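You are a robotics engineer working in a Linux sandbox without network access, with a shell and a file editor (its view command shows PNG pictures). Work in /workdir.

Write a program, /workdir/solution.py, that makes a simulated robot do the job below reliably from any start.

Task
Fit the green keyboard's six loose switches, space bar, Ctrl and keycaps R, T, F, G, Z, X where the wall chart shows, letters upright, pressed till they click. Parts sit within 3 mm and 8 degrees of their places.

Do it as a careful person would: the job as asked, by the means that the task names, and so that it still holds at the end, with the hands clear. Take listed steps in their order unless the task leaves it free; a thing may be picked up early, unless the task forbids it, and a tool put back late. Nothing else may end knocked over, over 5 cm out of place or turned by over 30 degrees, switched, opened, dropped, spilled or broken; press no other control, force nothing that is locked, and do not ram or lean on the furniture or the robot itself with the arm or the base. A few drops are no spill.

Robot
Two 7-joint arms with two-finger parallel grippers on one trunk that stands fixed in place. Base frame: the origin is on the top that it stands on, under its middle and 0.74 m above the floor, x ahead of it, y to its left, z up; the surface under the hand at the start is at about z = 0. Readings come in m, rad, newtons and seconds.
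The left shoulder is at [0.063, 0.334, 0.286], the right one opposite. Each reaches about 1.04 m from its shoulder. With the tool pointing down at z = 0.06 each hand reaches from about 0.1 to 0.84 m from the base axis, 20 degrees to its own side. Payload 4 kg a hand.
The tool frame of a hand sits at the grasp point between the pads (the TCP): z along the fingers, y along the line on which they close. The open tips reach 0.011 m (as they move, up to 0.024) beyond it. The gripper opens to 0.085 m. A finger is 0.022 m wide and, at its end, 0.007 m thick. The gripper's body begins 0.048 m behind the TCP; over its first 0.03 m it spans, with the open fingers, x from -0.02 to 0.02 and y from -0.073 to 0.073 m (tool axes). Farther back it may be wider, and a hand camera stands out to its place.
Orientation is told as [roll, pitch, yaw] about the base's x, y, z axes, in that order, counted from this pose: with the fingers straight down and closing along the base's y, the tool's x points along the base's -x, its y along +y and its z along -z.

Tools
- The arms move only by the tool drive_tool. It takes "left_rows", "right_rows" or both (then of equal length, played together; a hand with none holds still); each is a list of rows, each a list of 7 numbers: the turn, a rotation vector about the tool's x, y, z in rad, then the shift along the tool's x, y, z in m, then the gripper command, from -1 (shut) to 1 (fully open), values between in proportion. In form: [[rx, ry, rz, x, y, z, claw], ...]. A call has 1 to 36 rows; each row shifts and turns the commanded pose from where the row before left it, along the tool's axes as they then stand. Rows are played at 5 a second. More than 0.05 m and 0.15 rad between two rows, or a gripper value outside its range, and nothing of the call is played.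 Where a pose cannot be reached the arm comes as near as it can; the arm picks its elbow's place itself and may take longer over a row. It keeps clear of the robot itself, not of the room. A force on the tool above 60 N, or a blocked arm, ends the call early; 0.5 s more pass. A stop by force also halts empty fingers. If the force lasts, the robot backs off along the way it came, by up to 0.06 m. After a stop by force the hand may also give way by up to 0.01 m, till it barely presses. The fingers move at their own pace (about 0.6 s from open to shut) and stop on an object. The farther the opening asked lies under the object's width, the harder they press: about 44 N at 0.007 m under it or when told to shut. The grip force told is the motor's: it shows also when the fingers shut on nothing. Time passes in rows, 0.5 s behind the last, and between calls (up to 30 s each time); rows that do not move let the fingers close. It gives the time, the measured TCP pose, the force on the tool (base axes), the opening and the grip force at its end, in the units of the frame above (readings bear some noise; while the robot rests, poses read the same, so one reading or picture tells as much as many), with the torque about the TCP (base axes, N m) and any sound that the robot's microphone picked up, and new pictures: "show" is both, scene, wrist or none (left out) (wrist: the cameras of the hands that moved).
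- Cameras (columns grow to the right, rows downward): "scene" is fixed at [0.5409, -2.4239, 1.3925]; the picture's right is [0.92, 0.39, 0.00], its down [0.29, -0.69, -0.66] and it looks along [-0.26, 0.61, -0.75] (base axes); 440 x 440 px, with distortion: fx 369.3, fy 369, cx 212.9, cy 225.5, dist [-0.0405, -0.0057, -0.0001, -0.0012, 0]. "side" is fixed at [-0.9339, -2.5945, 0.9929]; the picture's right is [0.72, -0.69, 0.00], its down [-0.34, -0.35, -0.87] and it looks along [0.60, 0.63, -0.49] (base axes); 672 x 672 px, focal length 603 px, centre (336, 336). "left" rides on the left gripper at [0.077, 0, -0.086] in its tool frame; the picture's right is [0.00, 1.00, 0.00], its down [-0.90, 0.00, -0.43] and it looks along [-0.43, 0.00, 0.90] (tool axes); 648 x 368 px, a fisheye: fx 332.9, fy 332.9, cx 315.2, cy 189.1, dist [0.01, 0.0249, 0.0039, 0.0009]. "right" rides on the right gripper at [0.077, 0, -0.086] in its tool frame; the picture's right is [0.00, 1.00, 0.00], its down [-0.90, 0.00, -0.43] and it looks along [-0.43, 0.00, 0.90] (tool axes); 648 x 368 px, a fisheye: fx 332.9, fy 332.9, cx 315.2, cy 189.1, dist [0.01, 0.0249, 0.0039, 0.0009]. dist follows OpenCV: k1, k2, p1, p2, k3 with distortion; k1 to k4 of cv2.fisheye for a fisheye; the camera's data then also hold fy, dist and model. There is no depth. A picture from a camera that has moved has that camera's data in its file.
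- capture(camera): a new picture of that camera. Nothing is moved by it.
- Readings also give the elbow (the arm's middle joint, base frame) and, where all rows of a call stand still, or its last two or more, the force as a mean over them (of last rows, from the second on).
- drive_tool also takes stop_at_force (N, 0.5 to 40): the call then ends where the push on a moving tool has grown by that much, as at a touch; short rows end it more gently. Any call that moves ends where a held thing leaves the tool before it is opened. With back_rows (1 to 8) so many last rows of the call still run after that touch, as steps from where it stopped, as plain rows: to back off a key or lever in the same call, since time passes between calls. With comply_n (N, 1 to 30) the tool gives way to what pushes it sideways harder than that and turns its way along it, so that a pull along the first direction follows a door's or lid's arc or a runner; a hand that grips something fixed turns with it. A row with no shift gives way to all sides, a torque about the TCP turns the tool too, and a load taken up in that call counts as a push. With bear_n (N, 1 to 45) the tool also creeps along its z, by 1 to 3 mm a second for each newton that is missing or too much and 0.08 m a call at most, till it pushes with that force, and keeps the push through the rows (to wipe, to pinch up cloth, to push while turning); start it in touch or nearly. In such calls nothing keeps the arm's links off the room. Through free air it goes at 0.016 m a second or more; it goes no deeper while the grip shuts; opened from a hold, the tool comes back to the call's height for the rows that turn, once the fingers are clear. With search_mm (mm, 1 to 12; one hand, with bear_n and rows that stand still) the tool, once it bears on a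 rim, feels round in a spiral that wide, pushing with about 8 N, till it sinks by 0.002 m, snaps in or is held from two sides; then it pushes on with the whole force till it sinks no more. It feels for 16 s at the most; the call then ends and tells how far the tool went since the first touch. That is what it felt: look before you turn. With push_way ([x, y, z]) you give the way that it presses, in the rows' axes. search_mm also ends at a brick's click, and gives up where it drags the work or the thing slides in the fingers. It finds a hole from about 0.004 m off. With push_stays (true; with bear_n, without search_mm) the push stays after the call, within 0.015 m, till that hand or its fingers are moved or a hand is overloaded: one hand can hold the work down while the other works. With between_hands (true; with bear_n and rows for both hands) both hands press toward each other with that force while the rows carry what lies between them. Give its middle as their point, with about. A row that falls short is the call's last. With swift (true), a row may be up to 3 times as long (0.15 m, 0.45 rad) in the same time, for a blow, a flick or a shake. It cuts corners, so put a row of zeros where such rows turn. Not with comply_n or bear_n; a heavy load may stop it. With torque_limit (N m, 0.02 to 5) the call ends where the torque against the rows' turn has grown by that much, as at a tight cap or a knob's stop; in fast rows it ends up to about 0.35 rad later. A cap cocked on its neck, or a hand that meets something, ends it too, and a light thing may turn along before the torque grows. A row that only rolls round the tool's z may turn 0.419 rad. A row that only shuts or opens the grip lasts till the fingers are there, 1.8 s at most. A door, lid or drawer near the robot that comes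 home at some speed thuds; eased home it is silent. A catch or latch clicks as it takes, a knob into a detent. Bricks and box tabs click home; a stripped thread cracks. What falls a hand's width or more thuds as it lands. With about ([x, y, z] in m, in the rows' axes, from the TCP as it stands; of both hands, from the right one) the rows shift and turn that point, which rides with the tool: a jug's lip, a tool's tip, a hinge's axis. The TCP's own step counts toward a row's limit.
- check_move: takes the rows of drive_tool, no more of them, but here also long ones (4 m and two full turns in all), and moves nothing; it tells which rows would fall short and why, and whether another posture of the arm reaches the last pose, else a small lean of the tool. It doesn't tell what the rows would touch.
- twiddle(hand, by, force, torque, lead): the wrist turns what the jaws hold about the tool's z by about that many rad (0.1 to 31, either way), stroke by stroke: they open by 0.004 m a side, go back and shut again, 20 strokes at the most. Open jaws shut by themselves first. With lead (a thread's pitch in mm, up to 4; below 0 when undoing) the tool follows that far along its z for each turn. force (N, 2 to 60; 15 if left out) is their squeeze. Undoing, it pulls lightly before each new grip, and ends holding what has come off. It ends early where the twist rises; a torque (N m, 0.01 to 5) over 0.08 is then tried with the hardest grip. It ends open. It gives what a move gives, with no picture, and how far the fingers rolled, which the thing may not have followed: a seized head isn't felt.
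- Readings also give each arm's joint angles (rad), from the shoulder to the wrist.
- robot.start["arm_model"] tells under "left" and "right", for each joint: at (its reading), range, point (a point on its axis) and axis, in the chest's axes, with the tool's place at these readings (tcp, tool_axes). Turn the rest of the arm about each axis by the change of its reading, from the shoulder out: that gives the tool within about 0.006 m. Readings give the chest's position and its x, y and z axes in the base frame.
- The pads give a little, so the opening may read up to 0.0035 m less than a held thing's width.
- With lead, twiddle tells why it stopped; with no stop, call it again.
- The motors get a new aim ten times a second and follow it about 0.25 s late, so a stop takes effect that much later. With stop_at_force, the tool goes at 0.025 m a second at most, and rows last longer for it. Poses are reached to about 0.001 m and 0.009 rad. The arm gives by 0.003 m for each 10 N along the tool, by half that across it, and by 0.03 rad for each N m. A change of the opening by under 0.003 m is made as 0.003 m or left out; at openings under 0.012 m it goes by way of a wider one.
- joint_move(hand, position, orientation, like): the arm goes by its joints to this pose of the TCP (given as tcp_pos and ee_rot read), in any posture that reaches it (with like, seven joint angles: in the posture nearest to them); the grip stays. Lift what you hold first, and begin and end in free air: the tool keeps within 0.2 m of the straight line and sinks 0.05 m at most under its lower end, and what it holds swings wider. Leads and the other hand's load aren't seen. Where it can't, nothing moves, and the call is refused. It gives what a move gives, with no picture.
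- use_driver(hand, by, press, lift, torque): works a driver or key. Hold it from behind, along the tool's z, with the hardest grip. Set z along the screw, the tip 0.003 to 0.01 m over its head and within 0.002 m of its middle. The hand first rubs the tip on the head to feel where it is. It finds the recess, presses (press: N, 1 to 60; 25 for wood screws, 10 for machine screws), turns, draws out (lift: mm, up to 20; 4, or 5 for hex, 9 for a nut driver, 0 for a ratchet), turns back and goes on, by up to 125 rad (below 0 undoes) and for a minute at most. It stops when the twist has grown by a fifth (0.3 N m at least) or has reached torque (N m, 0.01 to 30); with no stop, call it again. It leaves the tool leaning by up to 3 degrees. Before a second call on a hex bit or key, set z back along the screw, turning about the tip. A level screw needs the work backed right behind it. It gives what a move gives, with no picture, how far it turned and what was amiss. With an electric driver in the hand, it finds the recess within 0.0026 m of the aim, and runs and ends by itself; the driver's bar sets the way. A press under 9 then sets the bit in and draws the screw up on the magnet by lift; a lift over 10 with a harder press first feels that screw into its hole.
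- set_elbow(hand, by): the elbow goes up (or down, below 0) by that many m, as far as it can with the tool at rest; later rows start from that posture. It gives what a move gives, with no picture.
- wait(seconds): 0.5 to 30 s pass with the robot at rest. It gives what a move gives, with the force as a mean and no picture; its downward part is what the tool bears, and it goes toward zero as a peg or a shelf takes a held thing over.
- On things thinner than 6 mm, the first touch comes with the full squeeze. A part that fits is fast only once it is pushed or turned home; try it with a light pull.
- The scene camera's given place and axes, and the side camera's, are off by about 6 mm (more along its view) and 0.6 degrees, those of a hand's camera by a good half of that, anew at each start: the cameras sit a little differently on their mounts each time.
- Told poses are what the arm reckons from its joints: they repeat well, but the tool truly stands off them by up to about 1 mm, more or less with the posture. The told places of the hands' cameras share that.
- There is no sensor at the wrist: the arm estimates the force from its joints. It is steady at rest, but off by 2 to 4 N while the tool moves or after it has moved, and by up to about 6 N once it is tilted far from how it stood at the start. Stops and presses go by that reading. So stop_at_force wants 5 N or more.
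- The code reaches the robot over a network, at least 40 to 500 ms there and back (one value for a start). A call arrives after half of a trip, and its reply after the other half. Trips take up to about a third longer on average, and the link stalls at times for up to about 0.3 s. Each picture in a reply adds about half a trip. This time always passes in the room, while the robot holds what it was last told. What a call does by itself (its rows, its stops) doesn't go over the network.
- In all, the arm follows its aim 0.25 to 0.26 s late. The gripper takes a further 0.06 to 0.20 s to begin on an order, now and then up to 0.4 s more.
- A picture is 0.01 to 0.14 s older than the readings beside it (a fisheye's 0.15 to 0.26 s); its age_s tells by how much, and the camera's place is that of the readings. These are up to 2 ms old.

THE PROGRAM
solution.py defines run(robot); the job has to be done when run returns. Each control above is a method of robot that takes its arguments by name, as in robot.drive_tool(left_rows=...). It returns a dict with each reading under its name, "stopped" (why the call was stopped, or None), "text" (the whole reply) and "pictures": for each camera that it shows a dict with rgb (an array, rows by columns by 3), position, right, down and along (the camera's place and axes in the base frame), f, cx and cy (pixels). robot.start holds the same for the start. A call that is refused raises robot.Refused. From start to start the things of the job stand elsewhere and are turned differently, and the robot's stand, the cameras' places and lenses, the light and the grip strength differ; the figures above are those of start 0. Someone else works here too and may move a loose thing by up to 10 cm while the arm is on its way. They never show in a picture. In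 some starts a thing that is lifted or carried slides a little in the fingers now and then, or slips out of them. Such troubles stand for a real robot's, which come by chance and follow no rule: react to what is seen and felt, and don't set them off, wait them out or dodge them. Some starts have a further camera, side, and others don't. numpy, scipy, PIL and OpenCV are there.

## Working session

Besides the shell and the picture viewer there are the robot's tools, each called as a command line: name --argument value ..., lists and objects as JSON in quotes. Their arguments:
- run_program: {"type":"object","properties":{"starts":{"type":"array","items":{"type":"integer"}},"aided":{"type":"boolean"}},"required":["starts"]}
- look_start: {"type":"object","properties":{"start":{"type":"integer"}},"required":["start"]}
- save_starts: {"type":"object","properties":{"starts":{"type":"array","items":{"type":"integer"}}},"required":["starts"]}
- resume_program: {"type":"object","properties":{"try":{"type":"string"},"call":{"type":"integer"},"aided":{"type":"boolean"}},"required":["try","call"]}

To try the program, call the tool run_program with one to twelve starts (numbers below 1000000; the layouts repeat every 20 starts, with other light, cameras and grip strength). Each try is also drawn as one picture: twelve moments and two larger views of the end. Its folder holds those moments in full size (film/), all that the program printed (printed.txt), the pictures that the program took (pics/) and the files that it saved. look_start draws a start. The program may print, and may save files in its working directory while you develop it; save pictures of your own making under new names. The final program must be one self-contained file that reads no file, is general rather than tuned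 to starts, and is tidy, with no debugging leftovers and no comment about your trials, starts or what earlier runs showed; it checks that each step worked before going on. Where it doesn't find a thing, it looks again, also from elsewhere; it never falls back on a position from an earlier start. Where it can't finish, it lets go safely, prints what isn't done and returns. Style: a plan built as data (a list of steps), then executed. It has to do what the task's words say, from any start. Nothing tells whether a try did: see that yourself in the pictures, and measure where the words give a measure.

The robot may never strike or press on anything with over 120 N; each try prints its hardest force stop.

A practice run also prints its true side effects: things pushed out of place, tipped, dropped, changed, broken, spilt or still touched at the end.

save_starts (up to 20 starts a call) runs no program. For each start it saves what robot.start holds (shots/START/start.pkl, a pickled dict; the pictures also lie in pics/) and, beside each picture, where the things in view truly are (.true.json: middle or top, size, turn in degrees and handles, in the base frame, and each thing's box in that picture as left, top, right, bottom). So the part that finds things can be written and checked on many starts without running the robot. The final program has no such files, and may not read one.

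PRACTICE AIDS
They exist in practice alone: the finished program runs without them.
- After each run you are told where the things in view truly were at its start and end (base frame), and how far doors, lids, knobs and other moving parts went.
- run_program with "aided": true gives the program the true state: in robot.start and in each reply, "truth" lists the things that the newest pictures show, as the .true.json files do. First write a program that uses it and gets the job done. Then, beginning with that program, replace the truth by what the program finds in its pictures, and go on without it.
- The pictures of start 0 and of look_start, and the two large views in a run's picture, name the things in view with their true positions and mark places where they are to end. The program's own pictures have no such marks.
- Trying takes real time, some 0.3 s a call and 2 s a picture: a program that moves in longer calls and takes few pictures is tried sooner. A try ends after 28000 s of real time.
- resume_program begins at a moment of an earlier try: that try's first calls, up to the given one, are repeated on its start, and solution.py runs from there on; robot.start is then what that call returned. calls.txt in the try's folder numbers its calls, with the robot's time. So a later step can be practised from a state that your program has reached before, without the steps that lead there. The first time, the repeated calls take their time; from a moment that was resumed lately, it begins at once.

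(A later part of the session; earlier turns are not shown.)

```bash
cd /workdir && cat src/f_job.py | head -420
```

```text
# ---------------------------------------------------------------- the job

CHART_POSES = ((0.44, 0.06, 0.39), (0.44, -0.06, 0.42), (0.44, 0.18, 0.36), (0.36, 0.06, 0.44))
TABLE_PLACES = ((0.41, -0.2), (0.25, -0.2))  # of the fingertips, to see the table to the right of the keyboard
SURVEYS = ((*TABLE_PLACES, (0.25, 0.17), (0.41, 0.17)),
           ((0.45, 0.08), (0.33, 0.22), (0.2, 0.1), (0.33, 0.0), (0.21, -0.12), (0.34, -0.22), (0.47, -0.12)))
SURVEY_HEIGHT, SCAN_HEIGHT = 0.16, 0.1
EMPTY_SOCKETS = np.array([0, -0.09, 0])      # their middle, in the keyboard's frame
# Over the empty sockets: the fingertips' place, and their yaw.
CALIBRATION_POSES = (((0.04, -0.03, 0.08), 0), ((0, 0, 0.03), 0.5), ((0, 0, 0.03), -0.8),
                     ((0, 0, 0.03), -2.0), ((0, 0, 0.03), -3.0))
OVERHEAD = np.array([55 * MM, 0, 0])         # from a point to the fingertips, with the camera above the point
# From there to the places from which a fallen part is sought; wider than the hand's shadow.
SWEEP = np.array([(-10, -70, 0), (-50, -45, 0), (-10, -15, 0), (-50, 15, 0), (-10, 45, 0), (-50, 70, 0)]) * MM
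# Where the shut fingers press, in mm from a key's middle, to stay off its neighbours.
PRESS_ASIDE = {"Home": (0, 1), "R": (2, 0), "T": (2, 0), "F": (-2, 0), "G": (-2, 0), "Z": (-2, 0), "X": (0, -2)}
TAPS = 16
ROLLS = 8


def face_of(kind):
    return "switch" if kind in COLOURS else kind


def viewpoint(point, facing, lowest):
    """The fingertips' place and yaw that bring the camera above a point; None if the arm cannot."""
    for height, yaw in product(lowest + np.array([0, 0.03, 0.07, 0.13]), facing - np.array([0, 0.6, 1.2, 1.8])):
        tip = at_height(point + spin(yaw) @ OVERHEAD, height)
        if within_reach(tip, yaw) and tip[0] > 0.17:
            return tip, yaw
    return None


@dataclass
class Hold:
    """A part in the jaws: its pose relative to the hand."""
    kind: str
    top: np.ndarray
    yaw: float


@dataclass(eq=False)
class Errand:
    """A part that is to go onto a key, and how far it has come."""
    kind: str
    key: str
    tries: int = 0
    presses: int = 0
    lifted: bool = False
    placed: bool = False
    place: np.ndarray = None                 # where it was last, while it is not known to stand upright
    groped: list = field(default_factory=list)        # places at which it was believed to have fallen
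    quarters: list = field(default_factory=list)      # turns of the hand that it has been grasped with

    def __str__(self):
        return f"{self.kind} switch on {self.key}" if self.kind in COLOURS else f"{self.key} keycap"


class Job:
    def __init__(self, robot):
        self.robot, self.arm = robot, Arm(robot, "right")
        self.keyboard = Keyboard()
        self.chart, self.tints = {}, None
        self.loose, self.trays = [], []      # parts that stand upright on the table or in a tray; the trays
        self.tray_leeway = 42 * MM           # by how much a tray may still be slid
        self.errand = None
        self.taken_at = None                 # the grasp with which the jaws took what they hold
        self.hold = None
        self.surveys = cycle(SURVEYS)

    # ------------------------------------------------------------ getting ready

    def park_left_hand(self):
        left = Arm(self.robot, "left")
        left.set_jaws(0)
        yaw = 1.0 + 0.4 * left.read("joint angles")[6]
        left.play(left.rows(np.array([0.3, left.tip[1], 0.33])) + left.rows(np.array([0.2, 0.6, 0.33]), yaw))

    def read_chart(self):
        self.arm.set_jaws(0)
        for place in CHART_POSES:
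            self.chart = read_chart(self.arm.look(self.arm.rows(np.array(place), (0, -1.4, 0))), self.keyboard.sockets)
            if self.chart:
                return
        raise Trouble("the wall chart is not made out")

    def survey(self, places):
        self.arm.set_jaws(0)
        return [self.arm.look(self.arm.travel(at_height(place, SURVEY_HEIGHT), 0, SURVEY_HEIGHT)) for place in places]

    def find_keyboard(self, views, setbacks=(0,)):
        """Find the keyboard in some views, then look at it from above; gives that view.

        The camera is moved along its axis by the one of the setbacks that fits best.
        """
        arm, keyboard = self.arm, self.keyboard
        _, centre, yaw = keyboard.match(views, np.array([0.3, 0.05, 0]), 0.25, np.arange(-0.6, 0.61, 0.06))
        view = arm.look(arm.travel(centre + spin(yaw) @ [0.03, 0, 0.13], yaw))
        fits = [(*keyboard.match([view.correct(error)], centre, 0.05, yaw + np.arange(-5, 6) * 0.02), error)
                for error in arm.mount_error - np.outer(setbacks, np.eye(6)[2])]
        score, centre, yaw, error = max(fits, key=lambda fit: fit[0])
        note('kb', score, mm(centre), yaw, mm(error))  # dbg
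        if score < 0.13:
            raise Trouble("the keyboard is not found")
        keyboard.centre, keyboard.yaw, arm.mount_error = centre, yaw, error
        return view.correct(error)

    def study_table(self):
        """Find the keyboard, calibrate the camera on it, and note the loose parts and their trays."""
        arm, keyboard = self.arm, self.keyboard
        overview = self.survey(next(self.surveys))
        self.tints = table_tints(overview)
        views = [self.find_keyboard(overview, np.arange(-12, 13, 4) * MM)]
        views += [arm.look(arm.rows(keyboard.to_base(EMPTY_SOCKETS + place), keyboard.yaw + yaw))
                  for place, yaw in CALIBRATION_POSES]
        if max(keyboard.match([view], keyboard.centre, 10 * MM, [keyboard.yaw])[0] for view in views[-2:]) < 0.14:
            raise Trouble("the keyboard is no longer where it was")
        plate = keyboard.to_base(EMPTY_SOCKETS + 9 * MM * UP)
        arm.play(arm.travel(plate, keyboard.yaw, plate[2] + 0.02))
        height = self.touch(at_height(plate, PLATE))
        if abs(height - PLATE) > 1.9 * MM:
            raise Trouble("the keyboard's plate is not felt where it was seen")
        keyboard.centre = at_height(keyboard.centre, height)
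        arm.mount_error = calibrate(views, keyboard, arm.mount_error)
        note('cal', mm(arm.mount_error), mm(keyboard.centre, 2), keyboard.yaw); np.save('cal.npy', [*arm.mount_error, *keyboard.centre, keyboard.yaw])  # dbg
        self.note_parts([view.correct(arm.mount_error) for view in overview])
        for part, view in product(self.loose, overview):
            known = any(apart(part.top, tray.top) < 0.06 for tray in self.trays)
            if not known and part.kind not in ("Space", "Ctrl") and view.shows(part.top):
                self.note_tray(view, part.top)
        note('trays', [mm(t.top, 0) for t in self.trays])  # dbg

    # ------------------------------------------------------------ finding parts

    def note_parts(self, views):
        seen = []
        for view in views:
            seen += spot_small_parts(view, 14 * MM, lambda point: not self.keyboard.covers(point), self.tints)
            seen += spot_green_parts(view, KEYCAP.height, self.keyboard, self.tints)
        self.loose = []
        for part in sorted(seen, key=lambda part: -part.score):
            if all(apart(part.top, other.top) > 9 * MM for other in self.loose):
                self.loose.append(part)
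        self.loose.sort(key=lambda part: np.linalg.norm(part.top))
        note('loose', ' '.join(part.kind for part in self.loose))  # dbg

    def note_tray(self, view, point):
        tray = find_tray(view, point)
        if tray:
            self.trays = [tray] + [other for other in self.trays if apart(other.top, tray.top) > 0.11]
        return tray

    def look_down_on(self, point, facing=0.0, lowest=SAFE_HEIGHT):
        """A close view with the camera above a point."""
        pose = viewpoint(point, facing, lowest)
        if not pose:
            raise Trouble("the camera cannot be brought over the part")
        self.arm.set_jaws(9 * MM)
        return self.arm.look(self.arm.travel(*pose, pose[0][2]))

    def look_at(self, part):
        """The space bar only fits into a close view when it lies about crosswise in it."""
        facing = wrap(part.yaw + 1, np.pi) - 1
        return self.look_down_on(part.top, facing if part.kind == "Space" and facing < -0.7 else 0.0)

    def recognise(self, view, part, reach, within=0.6):
        """The same part in another view, or None."""
        if part.kind == "Space":
            found = fit_outline(view, part, greenness, (reach, 2 * MM, 1.5 * MM))
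        else:
            found = identify(view, part.top, [face_of(part.kind)], reach, part.yaw, within)
        return found if is_sure(found) else None

    def is_upright(self, view, part):
        """Whether a recognised part is the right way up; a keycap's underside looks much like its face.

        A bevel does not show in the hand's shadow, hence the second view.
        """
        if part.kind in COLOURS or not self.errand.lifted or shows_bevel(view, part):
            return True
        view = self.look_down_on(part.top, view.yaw - 1.5)
        part = self.recognise(view, part, 3 * MM)
        return bool(part) and shows_bevel(view, part)

    def upright_part(self, view, guess):
        """The part that stands upright about where one is guessed, be it of another kind; else None."""
        part = self.recognise(view, guess, 7 * MM, np.pi)
        if not part and guess.kind != "Space":
            others = (identify(view, guess.top, faces, 7 * MM) for faces in (LETTERS, ["switch"]))
            part = next(filter(is_sure, others), None)
        note('  upright?', mm(guess.top), part and (part.kind, round(part.score, 2)), T(self, guess.top))  # dbg
        return part if part and self.is_upright(view, part) else None

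    def note_part(self, part):
        """A part is known to stand upright; it is the first of its kind to be taken."""
        self.loose = [part] + [other for other in self.loose if apart(other.top, part.top) > 9 * MM]
        if part.kind == self.errand.kind:
            self.errand.place = None

    def find(self, kind):
        """Look closely at a loose part of a kind, searching the table anew if need be; gives it and the view."""
        for attempt in range(4):
            if attempt == 3:
                self.retrieve(15)
            elif attempt:
                self.note_parts(self.survey(next(self.surveys)))
            alike = [part for part in self.loose if face_of(part.kind) == face_of(kind)]
            for guess in sorted(alike, key=lambda part: part.kind != kind):
                view = self.look_at(guess)
                part = self.recognise(view, guess, 8 * MM)
                note(' seen', guess.kind, part and (part.kind, round(part.score, 2)))  # dbg
                self.loose = [other for other in self.loose if other is not guess]
                if part and self.is_upright(view, part):
                    self.note_part(part)
                    if part.kind == kind:
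                        return part, view
                elif guess.kind == kind:
                    self.errand.place = guess.top
        raise Missing(f"no loose {kind} is to be seen")

    def tray_at(self, point, margin=0.0):
        return next((tray for tray in self.trays
                     if Box(tray.top, tray.yaw, SHAPES["tray"].top).covers(point, margin)), None)

    def surroundings(self, view, point):
        """Boxes for what is under and near a point, and the yaw of the tray or keyboard there."""
        tray = None if self.keyboard.covers(point) else self.note_tray(view, point)
        if not tray and self.tray_at(point, 25 * MM):
            self.note_tray(view, self.tray_at(point, 25 * MM).top)
        near = spot_small_parts(view, 14 * MM, lambda other: 9 * MM < apart(other, point) < 0.06
                                and not self.keyboard.covers(other), self.tints)
        near += [part for part in self.loose if part.kind in ("Space", "Ctrl") and 9 * MM < apart(part.top, point)]
        boxes = [box for other in near for box in part_box(other)] + [Box(0 * UP, 0, (9, 9))]
        boxes += [box for other in self.trays if apart(other.top, point) < 0.11 for box in tray_boxes(other)]
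        if self.keyboard.covers(point, 0.04):
            boxes += keyboard_boxes(self.keyboard, point)
        return boxes, (tray or self.keyboard).yaw

    def bare_spot(self, kind, near, suits):
        """A place on the table with room for a part and the fingers around it."""
        views = self.survey(TABLE_PLACES)
        points = patch(np.array([0.32, -0.18, 0]), 0, 0.27, 0.19, 2 * MM)
        radii = np.array([72, 66] if kind == "Space" else [60, 40]) * MM
        for picky, radius in product((True, False), radii):
            for spot in sorted(bare_spots(views, points, radius, self.tints), key=lambda spot: apart(spot, near)):
                if apart(spot, SHOULDER) > 0.28 and (suits(spot) or not picky):
                    return spot
        raise Trouble("there is no bare place on the table")

    # ------------------------------------------------------------ picking up

    def grasp_yaws(self, part):
        """Yaws of the hand that suit both the part and its key, with costs; one that was tried costs more."""
        quarters = {"Space": (-1, 1, -3), "Ctrl": (-1, -2, 0, -3)}.get(part.kind, (0, -1, -2, -3))
        key, yaws = self.keyboard.key(self.errand.key), []
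        for quarter in quarters:
            turn = quarter * np.pi / 2
            if within_reach(key, self.keyboard.yaw + turn) or part.kind == "Space":
                cost = 1.5 * len(yaws) + 2.5 * self.errand.quarters.count(quarter % 4)
                yaws += [(yaw, cost) for yaw in wrap(part.yaw + turn) - np.array([0, 2 * np.pi])
                         if wrist_allows(part.top, yaw)]
        if not yaws:
            raise Trouble(f"the wrist cannot turn to the {part.kind}")
        return sorted(yaws, key=lambda option: option[1])[:3]

    def touch(self, top):
        """Feel for the height of a top with the fingertips."""
        self.arm.move(top + 2.5 * MM * UP, step=0.01, rest=0)
        self.arm.move(top - 2.5 * MM * UP, step=2 * MM)
        return self.arm.tip[2]

    def pick_up(self):
        """Take the errand's part, after bringing it within reach and making room for the fingers."""
        kind = self.errand.kind
        for _ in range(5):
            part, view = self.find(kind)
            if not within_reach(part.top, bearing(part.top) - np.pi):
                tray = self.note_tray(view, part.top)
                self.draw_nearer(tray) if tray else self.fetch(part)
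                continue
            boxes, square = self.surroundings(view, part.top)
            part.top = view.on_level(part.top, ground(part.top, boxes) + SHAPES[kind].height)
            if kind in COLOURS:
                part.yaw = square + wrap(part.yaw - square, np.pi / 2)
            grasp = plan_grasp(part, self.grasp_yaws(part), boxes)
            if grasp.clearance(boxes) > ENOUGH_ROOM:
                note(' pick', kind, 'turn', np.degrees(grasp.turn[0] - part.yaw).round(), 'clear', mm(grasp.clearance(boxes)), mm(grasp.tip - part.top))  # dbg
                return self.take(part, grasp)
            poses = plan_drag(part, self.grasp_yaws(part), boxes, square)
            if poses:
                entry, end = poses; note(' drag', kind, 'turn', np.degrees(entry.turn - [part.yaw, 0, 0]).round(), 'clear', mm([grasp.clearance(boxes), entry.clearance(boxes), end.clearance(boxes)]), mm(entry.tip - part.top), mm(end.top - entry.top))  # dbg
                self.draw_clear(part, *poses)
            else:
                self.take_over(part)
                self.note_part(self.salvage(Lump(kind, part.top, part.yaw, half=SHAPES[kind].foot), boxes))
        raise Trouble(f"the fingers find no room around the {kind}")

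    def take_over(self, part):
        """From here on the part may be moved."""
        self.loose = [other for other in self.loose if other is not part]
        self.errand.place = part.top

    def go_in(self, part, pose):
        """Look at a part and touch it, then let the fingers down its sides; gives how far it is off the plan."""
        arm, yaw = self.arm, pose.turn[0]
        self.errand.quarters.append(round((yaw - part.yaw) / (np.pi / 2)) % 4)
        view = arm.look(arm.travel(part.top + 30 * MM * UP, yaw))
        again = self.recognise(view, part, 3 * MM) if part.kind != "Space" else part
        if not again:
            raise Trouble(f"the {part.kind} is no longer where it was")
        self.take_over(part)
        along = spin(yaw)[:, 0]
        height = self.touch(again.top + (pose.tip - part.top) @ along * along)
        if abs(height - part.top[2]) > 1.9 * MM:
            note(' felt', mm(height - part.top[2]))  # dbg
            raise Trouble(f"the {part.kind} is not felt where it was seen")
        shift = (view.on_level(again.top, height) if part.kind != "Space" else at_height(part.top, height)) - part.top
        start = pose.tip + shift - (pose.top[2] - pose.tip[2] + 3 * MM) * attitude(*pose.turn)[:, 2]
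        arm.move(start + 2 * MM * UP, rest=0)
        arm.set_jaws(pose.opening)
        arm.move(start + 2 * MM * UP, pose.turn, rest=2)
        arm.settle(start)
        clear = arm.lower_to(pose.tip + shift)
        note('  in', mm(shift), mm(arm.axes.T @ (arm.tip - pose.tip - shift)), arm.read("contact_force")[2])  # dbg
        if not clear:
            raise Trouble("something is in the fingers' way")
        return shift

    def take(self, part, grasp):
        """Squeeze a part and lift it a little; checks that it is between the jaws."""
        arm = self.arm
        shift = self.go_in(part, grasp)
        grasp = replace(grasp, tip=grasp.tip + shift, top=grasp.top + shift)
        arm.jaws(grasp.opening - 3 * MM, 2)
        arm.jaws(grasp.width - 3 * MM, 3)
        note('  shut', mm(arm.axes.T @ (arm.tip - grasp.tip)), mm(arm.opening), arm.read("grip_force"))  # dbg
        if abs(arm.opening - grasp.width) > 1.5 * MM or not arm.grips():
            raise Trouble("the jaws did not close on the part")
        self.taken_at, self.errand.lifted, self.errand.placed = grasp, True, False
        self.hold = Hold(part.kind, arm.axes.T @ (grasp.top - arm.tip), part.yaw - grasp.turn[0])
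        arm.move(grasp.tip + 8 * MM * UP, step=4 * MM, rest=0)

    def draw_clear(self, part, entry, end):
        """Cage a part by its top edges and slide it away from a wall."""
        arm = self.arm
        shift = self.go_in(part, entry)
        if arm.tip[2] > entry.tip[2] + shift[2] + 0.2 * MM:      # resting on the wall, the fingers would drag it along
            resting = arm.tip[2]
            arm.move(entry.tip + shift + 3 * MM * UP)
            arm.lower_to(at_height(entry.tip + shift, resting + 0.3 * MM))
            note('  eased', mm(arm.tip[2] - resting))  # dbg
        arm.jaws(entry.opening - 3 * MM, 2)
        over = at_height(end.tip + shift, arm.aim[2] - arm.trim[2])
        arm.move(over, end.turn, step=MM)
        arm.jaws(entry.opening + MM)
        arm.move(over + 12 * MM * UP, step=4 * MM, rest=0)
        self.note_part(replace(part, top=(part.top + 3 * end.top) / 4, yaw=part.yaw + end.turn[0] - entry.turn[0]))

    # ------------------------------------------------------------ moving parts about on the table

    def grab(self, grasp, height=SAFE_HEIGHT):
        """Take hold of something whose place and width are only roughly known, and lift it a little."""
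        arm = self.arm
        arm.set_jaws(grasp.opening)
        above = at_height(grasp.tip, max(grasp.tip[2], grasp.top[2]) + 10 * MM)
        arm.play(arm.travel(above, grasp.turn, max(height, above[2])), 0)
        arm.settle(above, tolerance=0.6 * MM)
        arm.feel_down(grasp.tip[2])
        held = arm.squeeze()
        note('  grab', mm(arm.tip - grasp.tip), np.degrees(grasp.turn).round(), mm(grasp.opening), mm(arm.opening), held)  # dbg
        if not held:
            raise Trouble("the jaws closed on nothing")
        self.taken_at, self.errand.lifted, self.errand.placed = replace(grasp, tip=arm.tip), True, False
        arm.move(arm.aim + 6 * MM * UP, step=4 * MM, rest=0)

    def set_down(self, tip, turn, height=SAFE_HEIGHT):
        """Let what the jaws hold down until it rests; `tip` is as low as the fingertips may go."""
        arm = self.arm
        above = at_height(tip, min(height, tip[2] + 16 * MM))
        arm.play(arm.travel(above, turn, height), 0)
        arm.settle(above, tolerance=MM)
        arm.feel_down(tip[2])
        note('  down', mm(arm.tip - tip), arm.grips())  # dbg
        self.let_go(5 * MM)

    def let_go(self, spare=4 * MM):
        self.errand.place, self.taken_at = self.arm.tip, None
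        self.arm.jaws(self.arm.opening + spare)
        self.arm.move(self.arm.aim + 12 * MM * UP, step=5 * MM, rest=0)

    def slide_tray(self, tray, wall, way):
        """Slide a tray by one of its walls, outward or (below 0) inward."""
        arm, outward = self.arm, wall / np.linalg.norm(wall)
        tip = tray.top + wall - 1.5 * MM * outward - 3.2 * MM * UP
        yaw = wrap(np.arctan2(outward[1], outward[0]), np.pi) - np.pi / 2
        arm.set_jaws(10 * MM)
        arm.play(arm.travel(tip + 8 * MM * UP, yaw), 0)
        arm.settle(tip + 6 * MM * UP, tolerance=0.6 * MM)
        if not arm.lower_to(tip):
            raise Trouble("the fingers do not get astride the tray's wall")
        self.tray_leeway -= abs(way)
        for thing in [part for part in self.loose if self.tray_at(part.top) is tray] + [tray]:
            thing.top = thing.top + way * outward
        note(' tray', mm(tip), mm(way * outward), round(yaw, 2))  # dbg
        arm.move(tip + (way + np.sign(way) * 3.5 * MM) * outward, step=2 * MM, rest=0)
        arm.move(tip + way * outward, step=2 * MM, rest=0)
        arm.move(arm.aim + 12 * MM * UP, step=4 * MM, rest=0)

    def draw_nearer(self, tray):
        """Slide a tray until its parts are within reach; it may not go far."""
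        wall = facing_wall(tray, SHOULDER)
        inside = [part.top for part in self.loose if self.tray_at(part.top) is tray]
        for way in np.arange(5 * MM, self.tray_leeway, MM):
            if all(stretch(top + way * wall / np.linalg.norm(wall)) < REACH[1] - 7 * MM for top in inside):
                return self.slide_tray(tray, wall, way)
        raise Trouble("the tray is out of reach")

    def fetch(self, part):
```

```bash
cd /workdir && sed -n 420,764p src/f_job.py && cat src/g_plan.py
```

```text
    def fetch(self, part):
        """Move a part from where the hand has to lean to reach it to where it can come straight down."""
        grasp = plan_fetch(part, 0.1 + 0.1 * (self.errand.tries % 4))
        lead = grasp.tip - at_height(part.top, 0)
        spot = self.bare_spot(part.kind, part.top, lambda spot: within_reach(spot + lead, grasp.turn))
        note(' fetch', mm(part.top), np.degrees(grasp.turn).round(), mm(spot))  # dbg
        self.take_over(part)
        self.grab(grasp)
        self.set_down(spot + lead, grasp.turn, grasp.tip[2] + (16 * MM if stretch(part.top) < 0.3 else SAFE_HEIGHT))
        self.note_part(replace(part, top=at_height(spot, part.top[2])))

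    def stand_up(self, spot):
        """Roll a part on the bare table over one edge after another until it stands upright; gives the part."""
        kind = self.errand.kind
        forward = bearing(spot) - 1.25       # the yaw at which the wrist can lean farthest
        onward = forward - np.pi / 2         # where a roll leaves the side that lay below
        for _ in range(ROLLS):
            view = self.look_down_on(spot, lowest=0.09 if kind == "Space" else SAFE_HEIGHT)
            middle, yaw, oblong, pale_side = lump_on_table(view, spot, self.tints)
            self.errand.place = top = view.on_level(middle, SHAPES[kind].height)
            note('  lump', mm(middle), round(yaw, 2), mm(oblong), round(pale_side, 2))  # dbg
            part = self.upright_part(view, Part(kind, top, yaw))
            if part:
                return part
            if kind == "Space":
                break
            if kind in COLOURS:
                heading = pale_side + wrap(yaw - pale_side, np.pi / 2)
            else:
                heading = onward + wrap(yaw - onward, np.pi if oblong > 3 * MM else np.pi / 2)
            yaw = onward + wrap(heading - onward, np.pi)
            leaned = np.array([forward, LEANS[1], 0])
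            self.grab(Grasp(at_height(middle, 2 * MM), full_turn(yaw), top, 0, 32 * MM), 25 * MM)
            self.set_down(at_height(spot, 2 * MM), forward - np.pi * (np.cos(yaw - heading) < 0), 8 * MM)
            self.grab(Grasp(leaned_tip(spot, forward, LEANS[1]), leaned, top, 0, 28 * MM), 32 * MM)
            self.set_down(leaned_tip(spot, onward, LEANS[0]), [onward, LEANS[0], 0], 20 * MM)
        raise Trouble(f"the {kind} does not come to stand upright")

    # ------------------------------------------------------------ getting a fallen part back

    def scan(self, middle):
        """Look at a place from several sides; gives what may be the errand's part there."""
        arm, keyboard = self.arm, self.keyboard
        views = [self.look_down_on(middle, lowest=SCAN_HEIGHT)]
        yaw = arm.turn[0]
        views += [arm.look(arm.rows(tip, yaw, 0.03)) for tip in arm.aim + SWEEP @ spin(yaw).T if within_reach(tip, yaw)]
        for tray in [tray for tray in self.trays if apart(tray.top, middle) < 0.12]:
            self.note_tray(min(views, key=lambda view: apart(view.tip - OVERHEAD, tray.top)), tray.top)
        for part in self.loose:
            shown = [view for view in views if view.shows(part.top) and apart(view.place, part.top) < 0.12]
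            again = next(filter(None, (self.recognise(view, part, 8 * MM) for view in shown)), part)
            part.top, part.yaw = again.top, again.yaw
        boxes = keyboard_boxes(keyboard, middle, 0.16) + [box for tray in self.trays for box in tray_boxes(tray)]
        boxes += [box for part in self.loose for box in part_box(part)]
        SAVE_SCAN(self, middle, views, boxes)  # dbg
        return find_lumps(views, middle, self.errand.kind, boxes, self.tints)

    def retrieve(self, extent):
        """Seek a part that has been touched or dropped in so many places, and stand it upright off the keyboard."""
        errand, lumps = self.errand, []
        lost_at = self.keyboard.centre if errand.place is None else errand.place

        def likelihood(lump):
            return lump.score / (1 + (apart(lump.top, lost_at) / 0.15) ** 2)

        places = [lost_at + [0.12 * row, 0.17 * column, 0] for row, column in product(range(2, -3, -1), range(-3, 4))]
        places = [place for place in sorted(places, key=lambda place: apart(place, lost_at))
                  if 0.12 < place[0] < 0.55 and place[1] > -0.36 and viewpoint(place, 0, SCAN_HEIGHT)][:extent]
        for place in places:
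            for lump in self.scan(place):
                lump.score *= 0.65 ** sum(apart(lump.top, other) < 8 * MM for other in errand.groped)
                lumps += [lump] * (lump.score > 0.2)
            lumps.sort(key=likelihood)
            note(' lumps', mm(place, 0), [(mm(lump.top, 0).tolist(), round(lump.score, 2)) for lump in lumps[::-1][:4]], STRAYS(self))  # dbg
            while lumps and (likelihood(lumps[-1]) > 0.3 or place is places[-1]):
                lump = lumps.pop()
                lumps = [other for other in lumps if apart(other.top, lump.top) > lump.half[1]]
                part = self.recover(lump)
                self.note_part(part)
                if part.kind == errand.kind:
                    return
                errand.place = lost_at

    def recover(self, lump):
        """See to it that a lump stands upright off the keyboard; gives the part that it is."""
        view = self.look_at(lump)
        boxes, _ = self.surroundings(view, lump.top)
        part = None
        if not self.keyboard.covers(lump.top, 5 * MM) and self.errand.tries % 4 < 3:
            floor = TRAY_FLOOR if self.tray_at(lump.top) else 0
            part = self.upright_part(view, replace(lump, top=at_height(lump.top, floor + SHAPES[lump.kind].height)))
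        return part or self.salvage(lump, boxes)

    def salvage(self, lump, boxes):
        """Take a part from wherever it lies to the bare table and stand it up there; gives the part."""
        errand = self.errand
        errand.groped.append(lump.top)
        favoured = -1 + 1.2 * (errand.tries % 3 - 1)
        grasp, tray = plan_salvage(lump, boxes, favoured), self.tray_at(lump.top, 25 * MM)
        hemmed_in = grasp.tip[2] > 6 * MM and not self.tray_at(lump.top) and not self.keyboard.covers(lump.top)
        if hemmed_in and tray and self.tray_leeway > 14 * MM:
            self.slide_tray(tray, facing_wall(tray, lump.top), -14 * MM)
            grasp = plan_salvage(lump, self.surroundings(self.look_at(lump), lump.top)[0], favoured)
        note(' salvage', mm(lump.top), round(lump.yaw, 2), mm(lump.half), mm(grasp.tip), T(self, lump.top))  # dbg
        if grasp.tip[2] > lump.top[2] - MM:
            raise Trouble("the fingers cannot get down the sides of the fallen part")
        spot = self.bare_spot(lump.kind, lump.top, lambda spot: apart(spot, SHOULDER) > 0.35)
        self.grab(grasp)
        self.set_down(at_height(spot, 2 * MM), bearing(spot) - 1.25)
        return self.stand_up(at_height(spot, 0))

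    def free_hand(self):
        """After a trouble: put back what the jaws still hold, and raise them."""
        arm, grasp, errand = self.arm, self.taken_at, self.errand
        try:
            if grasp and arm.grips():
                self.set_down(grasp.tip, grasp.turn)
                errand.place = grasp.top
        finally:
            if self.taken_at:
                errand.place, self.taken_at = arm.tip, None
                errand.placed = errand.kind not in COLOURS and apart(arm.tip, self.keyboard.key(errand.key)) < 10 * MM
            if arm.grips():
                arm.jaws(arm.opening + 4 * MM)
            arm.move(at_height(arm.aim, max(arm.aim[2], SAFE_HEIGHT)), step=0.01, rest=0)

    # ------------------------------------------------------------ fitting

    def sight_keyboard(self, key, offset, turn):
        """Go to a pose near a key, given in the keyboard's frame, and measure the keyboard from there."""
        arm, keyboard = self.arm, self.keyboard
        marks = keyboard.socket_edges if key in self.chart else keyboard.stem_offsets
        for second_look in (False, True):
            tip = keyboard.to_base(KEYS[key] + offset)
            view = arm.look(arm.travel(tip, keyboard.yaw + turn, tip[2]))
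            score, centre, _ = keyboard.match([view], keyboard.centre, 0.11, [keyboard.yaw])
            before = keyboard.centre  # dbg
            unmoved = score > 0.1 and apart(centre, keyboard.centre) < 5 * MM
            if unmoved and (keyboard.refine(view, marks) or second_look):
                note('  kb', round(score, 2), mm(keyboard.centre - before)[:2])  # dbg
                return view
            note('  kb lost', round(score, 2), mm(centre - before))  # dbg
            view = arm.look(arm.travel(keyboard.to_base(np.array([0.03, 0, 0.18])), keyboard.yaw))
            keyboard.refine(self.find_keyboard([view]), keyboard.socket_edges)
        raise Trouble("the keyboard cannot be measured")

    def measure_hold(self, view):
        """Where a view shows the part in the jaws, and how far it falls short of showing it well."""
        hold = self.hold
        if not self.arm.grips():
            raise Trouble(f"the {hold.kind} has left the jaws")
        part = Part(hold.kind, view.tip + view.tool_axes @ hold.top, view.yaw + hold.yaw)
        if hold.kind in COLOURS:
            part, enough = fit_outline(view, part, paleness, (3 * MM, MM, MM)), 0.93
        elif hold.kind == "Space":
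            part, enough = fit_outline(view, part, greenness, (4 * MM, 1.5 * MM)), 0.5
        else:
            part = identify(view, part.top, [hold.kind], 4 * MM, part.yaw, 0.3)
            enough = 0.6 if hold.kind == "Ctrl" else 0.75
        top = view.tool_axes.T @ (part.top - view.tip)
        note('  hold', mm(hold.top), mm(top), round(part.score, 2), round(wrap(part.yaw - view.yaw - hold.yaw), 3))  # dbg
        return top, max(enough - part.score, 0) + (abs(top[1]) > 1.5 * MM)

    def update_hold(self, view):
        """Measure the part in the jaws, turning the hand to the light if it lies in shadow."""
        arm, hold, yaw = self.arm, self.hold, self.arm.turn[0]
        sightings = [self.measure_hold(view)]
        for twist in (-0.8, 0.5):
            if sightings[-1][1] and wrist_allows(arm.tip, yaw + twist):
                sightings.append(self.measure_hold(arm.look(arm.rows(arm.aim, yaw + twist))))
        top, doubt = min(sightings, key=lambda sighting: sighting[1])
        if doubt > 0.12:
            top = hold.top * [1, 0, 1]
        if hold.kind == "Space":
            top[0] = 0
        elif hold.kind not in COLOURS:
            # A keycap that has slid down looks as if it had slid away from the slanted camera; meet it half way.
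            top[0] -= np.clip(top[0] - hold.top[0] - MM, 0, MM)
        hold.top = top

    def carry_height(self, key):
        """Height over the plate of the fingertips when the held part just clears what is on its way."""
        keyboard, hold = self.keyboard, self.hold
        way = np.linspace(self.arm.tip, keyboard.key(key), 30)
        over_caps = hold.kind not in COLOURS or any(
            apart(point, keyboard.key(name)) < 0.04 for point in way for name in keyboard.caps)
        return (CAP_TOP if over_caps else STEM) + 4 * MM + SHAPES[hold.kind].height + hold.top[2]

    def bring_over(self, key):
        """Carry the part to its key; gives the way from the fingertips to the part's top."""
        arm, keyboard, hold = self.arm, self.keyboard, self.hold
        period = np.pi if hold.kind == "Space" else 2 * np.pi
        turn = wrap(-hold.yaw + period / 2 - 0.5, period) - period / 2 + 0.5
        height = self.carry_height(key)
        camera_outside = key not in self.chart and spin(turn)[:, 0] @ KEYS[key] < -5 * MM
        self.update_hold(self.sight_keyboard(key, height * UP + camera_outside * spin(turn) @ OVERHEAD, turn))
        yaw = keyboard.yaw + turn
        lead = attitude(yaw) @ hold.top
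        arm.move(keyboard.key(key, height) - at_height(lead, 0), yaw, step=0.02, rest=0)
        return lead

    def tap(self, point):
        """Lift the held switch and set it down lightly at a point, coming from one side; gives where it lands."""
        arm = self.arm
        arm.play(arm.rows(at_height(arm.aim, point[2] + 1.5 * MM)) + arm.rows(point + np.array([2, 2, 2]) * MM)
                 + arm.rows(point + 1.5 * MM * UP, step=1.5 * MM) + arm.rows(point - 1.8 * MM * UP, step=1.2 * MM))
        if not arm.grips():
            raise Trouble("the switch has left the jaws")
        return arm.tip

    def insert_switch(self, key):
        """Tap the held switch on the plate, each time where the socket most likely is, until it sinks in."""
        arm, keyboard = self.arm, self.keyboard
        for _ in range(2):
            lead = self.bring_over(key)
            tip = keyboard.key(key, SWITCH.height) - lead
            arm.move(tip + 4 * MM * UP, step=0.015, rest=0)
            beside = tip + np.array([1.5, 1.5, 0]) * MM
            landed = self.tap(beside)
            slack, plate = at_height(beside - landed, 0), landed[2]
            # A switch that meets the plate early hangs lower in the jaws, so is farther from the slanted camera.
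            tip = at_height(tip + 0.65 * (plate - tip[2]) * arm.axes[:, 0], plate)
            out = [f'dz {mm(plate - beside[2])} slack {mm(slack)[:2]}']  # dbg
            places = patch(np.zeros(3), 0, 2 * MM, 2 * MM, 0.1 * MM)
            likely = 1 / (1 + (np.linalg.norm(places, axis=-1) / (0.6 * MM)) ** 2) ** 2
            for _ in range(TAPS):
                target = tip + places.reshape(-1, 3)[cv2.blur(likely, (5, 5)).argmax()]
                landed = self.tap(at_height(target + slack, plate))
                out.append(' '.join(map(str, mm(target - tip)[:2])) + '>' + ' '.join(map(str, mm(landed - tip))))  # dbg
                if landed[2] < plate - 0.75 * MM:
                    note('  sunk', len(out) - 1, '|'.join(out))  # dbg
                    return self.let_go()
                plate = max(plate, landed[2])
                slack = np.clip(slack + 0.5 * at_height(target - landed, 0), -2.5 * MM, 2.5 * MM)
                likely[np.all(np.abs(tip + places - landed)[..., :2] < 0.25 * MM, -1)] *= 0.15
            note('  not sunk', '|'.join(out))  # dbg
        raise Trouble(f"the switch does not sink into the socket of {key}")

    def set_keycap(self, key):
        """Let the held keycap down onto its stem, the fingers staying above the keycaps around it."""
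        arm, keyboard = self.arm, self.keyboard
        lead = self.bring_over(key)
        tip = keyboard.key(key, CAP_TOP + MM) - lead
        if key in LETTERS:
            tip[2] = keyboard.centre[2] + CAP_TOP + 0.7 * MM
        tip, _ = MISPLACE(self, tip, arm.turn[0])  # dbg
        arm.settle(tip + 2 * MM * UP)
        arm.move(tip, step=MM)
        note('  set', mm(arm.tip - tip), arm.read("contact_force")[2])  # dbg
        if not arm.grips():
            raise Trouble("the keycap has left the jaws")
        self.let_go()

    def misfit(self, view, kind, key):
        """How a view shows a part to be off its key: shift and turn; None if it does not show it there."""
        keyboard = self.keyboard
        place = Part(kind, keyboard.key(key, HOUSING + MM if kind in COLOURS else CAP_TOP), keyboard.yaw)
        part = self.recognise(view, place, 4 * MM)
        note('  on key', part and (part.kind, round(part.score, 2), mm(keyboard.to_own(part.top) - KEYS[key])[:2].tolist(), float(round(np.degrees(part.yaw - place.yaw), 1))))  # dbg
        return part and (part.top - place.top, wrap(part.yaw - place.yaw))

    def inspect(self, kind, key):
        self.arm.set_jaws(0)
        return self.misfit(self.sight_keyboard(key, at_height(OVERHEAD, SAFE_HEIGHT - PLATE), 0), kind, key)

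    def seat(self, kind, key):
        """Whether a part that was let go sits on its key; a keycap that sits askew is nudged into place."""
        misfit, leeway = self.inspect(kind, key), 0.6 if self.errand.presses else 1.0
        for _ in range(3):
            if kind in COLOURS or not misfit or is_within(misfit, 1.3 * MM * leeway, 6 * leeway):
                break
            if not MAY_NUDGE(self): break  # dbg
            self.nudge(kind, key, *misfit)
            misfit = self.inspect(kind, key)
        return is_within(misfit, 2.6 * MM, 7)

    def poise(self, kind, key, shift=0 * UP, twist=0.0):
        """Bring the shut fingers over a part on its key, clear of the neighbours; gives their place and yaw."""
        arm, keyboard = self.arm, self.keyboard
        above = (STEM if kind in COLOURS else CAP_TOP) + 4 * MM
        tip = keyboard.to_base(KEYS[key] + [*np.multiply(PRESS_ASIDE.get(key, (0, 0)), MM), above])
        yaw = keyboard.yaw - np.pi / 2 * (kind in COLOURS or key in ("Space", "Ctrl", "X"))
        arm.set_jaws(0)
        arm.play(arm.travel(tip + shift + 5 * MM * UP, yaw + twist), 0)
        arm.settle(tip + shift)
        return tip, yaw

    def nudge(self, kind, key, shift, twist):
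        """Slide a keycap on its stem, which is pushed only part of the way down."""
        tip, yaw = self.poise(kind, key, shift, 0.7 * twist)
        light = self.keyboard.centre[2] + CAP_TOP - 0.7 * MM
        self.arm.lower_to(at_height(tip + shift, light))
        self.arm.settle(at_height(tip, light), yaw)
        note('  nudge', mm(self.arm.tip - at_height(tip, light)), self.arm.read("contact_force"))  # dbg
        self.arm.move(tip, step=2 * MM, rest=0)

    def press(self, kind, key):
        """Press ever harder until the part snaps in."""
        arm = self.arm
        tip, _ = self.poise(kind, key)
        seated = self.keyboard.centre[2] + (HOUSING if kind in COLOURS else CAP_TOP - 3 * MM)
        arm.heard = ""
        out = []  # dbg
        for overtravel in np.array([2, 5, 7, 9, 11, 13]) * MM:
            arm.move(at_height(tip, seated - overtravel), step=2 * MM)
            out.append((float(mm(arm.tip[2] - self.keyboard.centre[2])), float(arm.read("contact_force")[2])))  # dbg
            if "snap" in arm.heard:
                break
        note('  press', arm.heard, out)  # dbg
        arm.move(tip, step=4 * MM, rest=0)
        if "snap" not in arm.heard:
            self.errand.presses += 1
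            raise Trouble(f"{key} did not click home")

    def fit(self, errand):
        """One try at fitting a part; it goes on from where the try before has left the part."""
        self.errand, kind, key = errand, errand.kind, errand.key
        note('==', kind, key, errand.tries, self.arm.reply['time'])  # dbg
        try:
            self.arm.keep_elbow_up()
            worth_pressing = errand.placed and (errand.presses < 3 or errand.tries % 2)
            if not (worth_pressing and self.seat(kind, key)):
                if errand.place is not None:
                    self.retrieve(3)
                self.pick_up()
                DROP(self)  # dbg
                (self.insert_switch if kind in COLOURS else self.set_keycap)(key)
                errand.placed, errand.place, errand.presses = True, self.keyboard.key(key), 0
                if not self.seat(kind, key):
                    raise Trouble("it does not sit on its key")
            self.press(kind, key)
        finally:
            errand.tries += 1
        (self.keyboard.sockets.discard if kind in COLOURS else self.keyboard.caps.add)(key)

    def check(self, errand):
        if not is_within(self.inspect(errand.kind, errand.key), 3 * MM, 8):
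            raise Trouble("it is not seen in its place")

    def withdraw(self):
        self.arm.play(self.arm.travel(np.array([0.33, -0.12, 0.2]), -0.3))


def is_within(misfit, distance, degrees):
    return bool(misfit) and np.linalg.norm(misfit[0]) < distance and abs(misfit[1]) < np.radians(degrees)


# ---------------------------------------------------------------- the plan

PATIENCE = 5000                              # seconds, after which no step is tried a second time


@dataclass(eq=False)
class Step:
    name: str
    action: Callable
    arguments: tuple = ()
    tries: int = 3


def attempt(job, step):
    """Try a step until it works or its tries are used up; tells whether it worked."""
    for _ in range(step.tries):
        try:
            step.action(job, *step.arguments)
            return True
        except (Trouble, ValueError, cv2.error) as trouble:
            note('TROUBLE', trouble, mm(job.arm.tip), '' if isinstance(trouble, Trouble) else __import__('traceback').format_exc())  # dbg
            print(f"{step.name}: {str(trouble).split(';')[0]}")
            with suppress(Trouble):
                job.free_hand()
            if isinstance(trouble, Missing) or job.arm.reply["time"] > PATIENCE:
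                break
    return False


def execute(job, plan):
    """Take the steps in turn; gives those left undone."""
    return [step for step in plan if not attempt(job, step)]


def run(robot):
    job = Job(robot)
    preparation = [Step("park the left hand", Job.park_left_hand),
                   Step("read the wall chart", Job.read_chart),
                   Step("study the table", Job.study_table, tries=4)]
    undone = execute(job, preparation)
    if job.chart and preparation[-1] not in undone:
        errands = [Errand(colour, key) for key, colour in job.chart.items()]
        errands += [Errand(key, key) for key in ("Space", "Ctrl", *LETTERS)]
        errands = SELECT(errands)  # dbg
        fitting = [Step(f"fit the {errand}", Job.fit, (errand,), tries=6) for errand in errands]
        undone = execute(job, fitting)
        undone = execute(job, undone)        # with the other parts out of the way
        checks = [Step(f"check the {errand}", Job.check, (errand,), tries=2)
                  for errand, step in zip(errands, fitting) if step not in undone]
        checks = CHECKS(checks)  # dbg
        undone += execute(job, checks)
    else:
        undone.append(Step("fit the parts", Job.fit))
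    undone += execute(job, [Step("move the hand clear", Job.withdraw)])
    print("Not done: " + "; ".join(step.name for step in undone) if undone else "All parts are fitted.")
```

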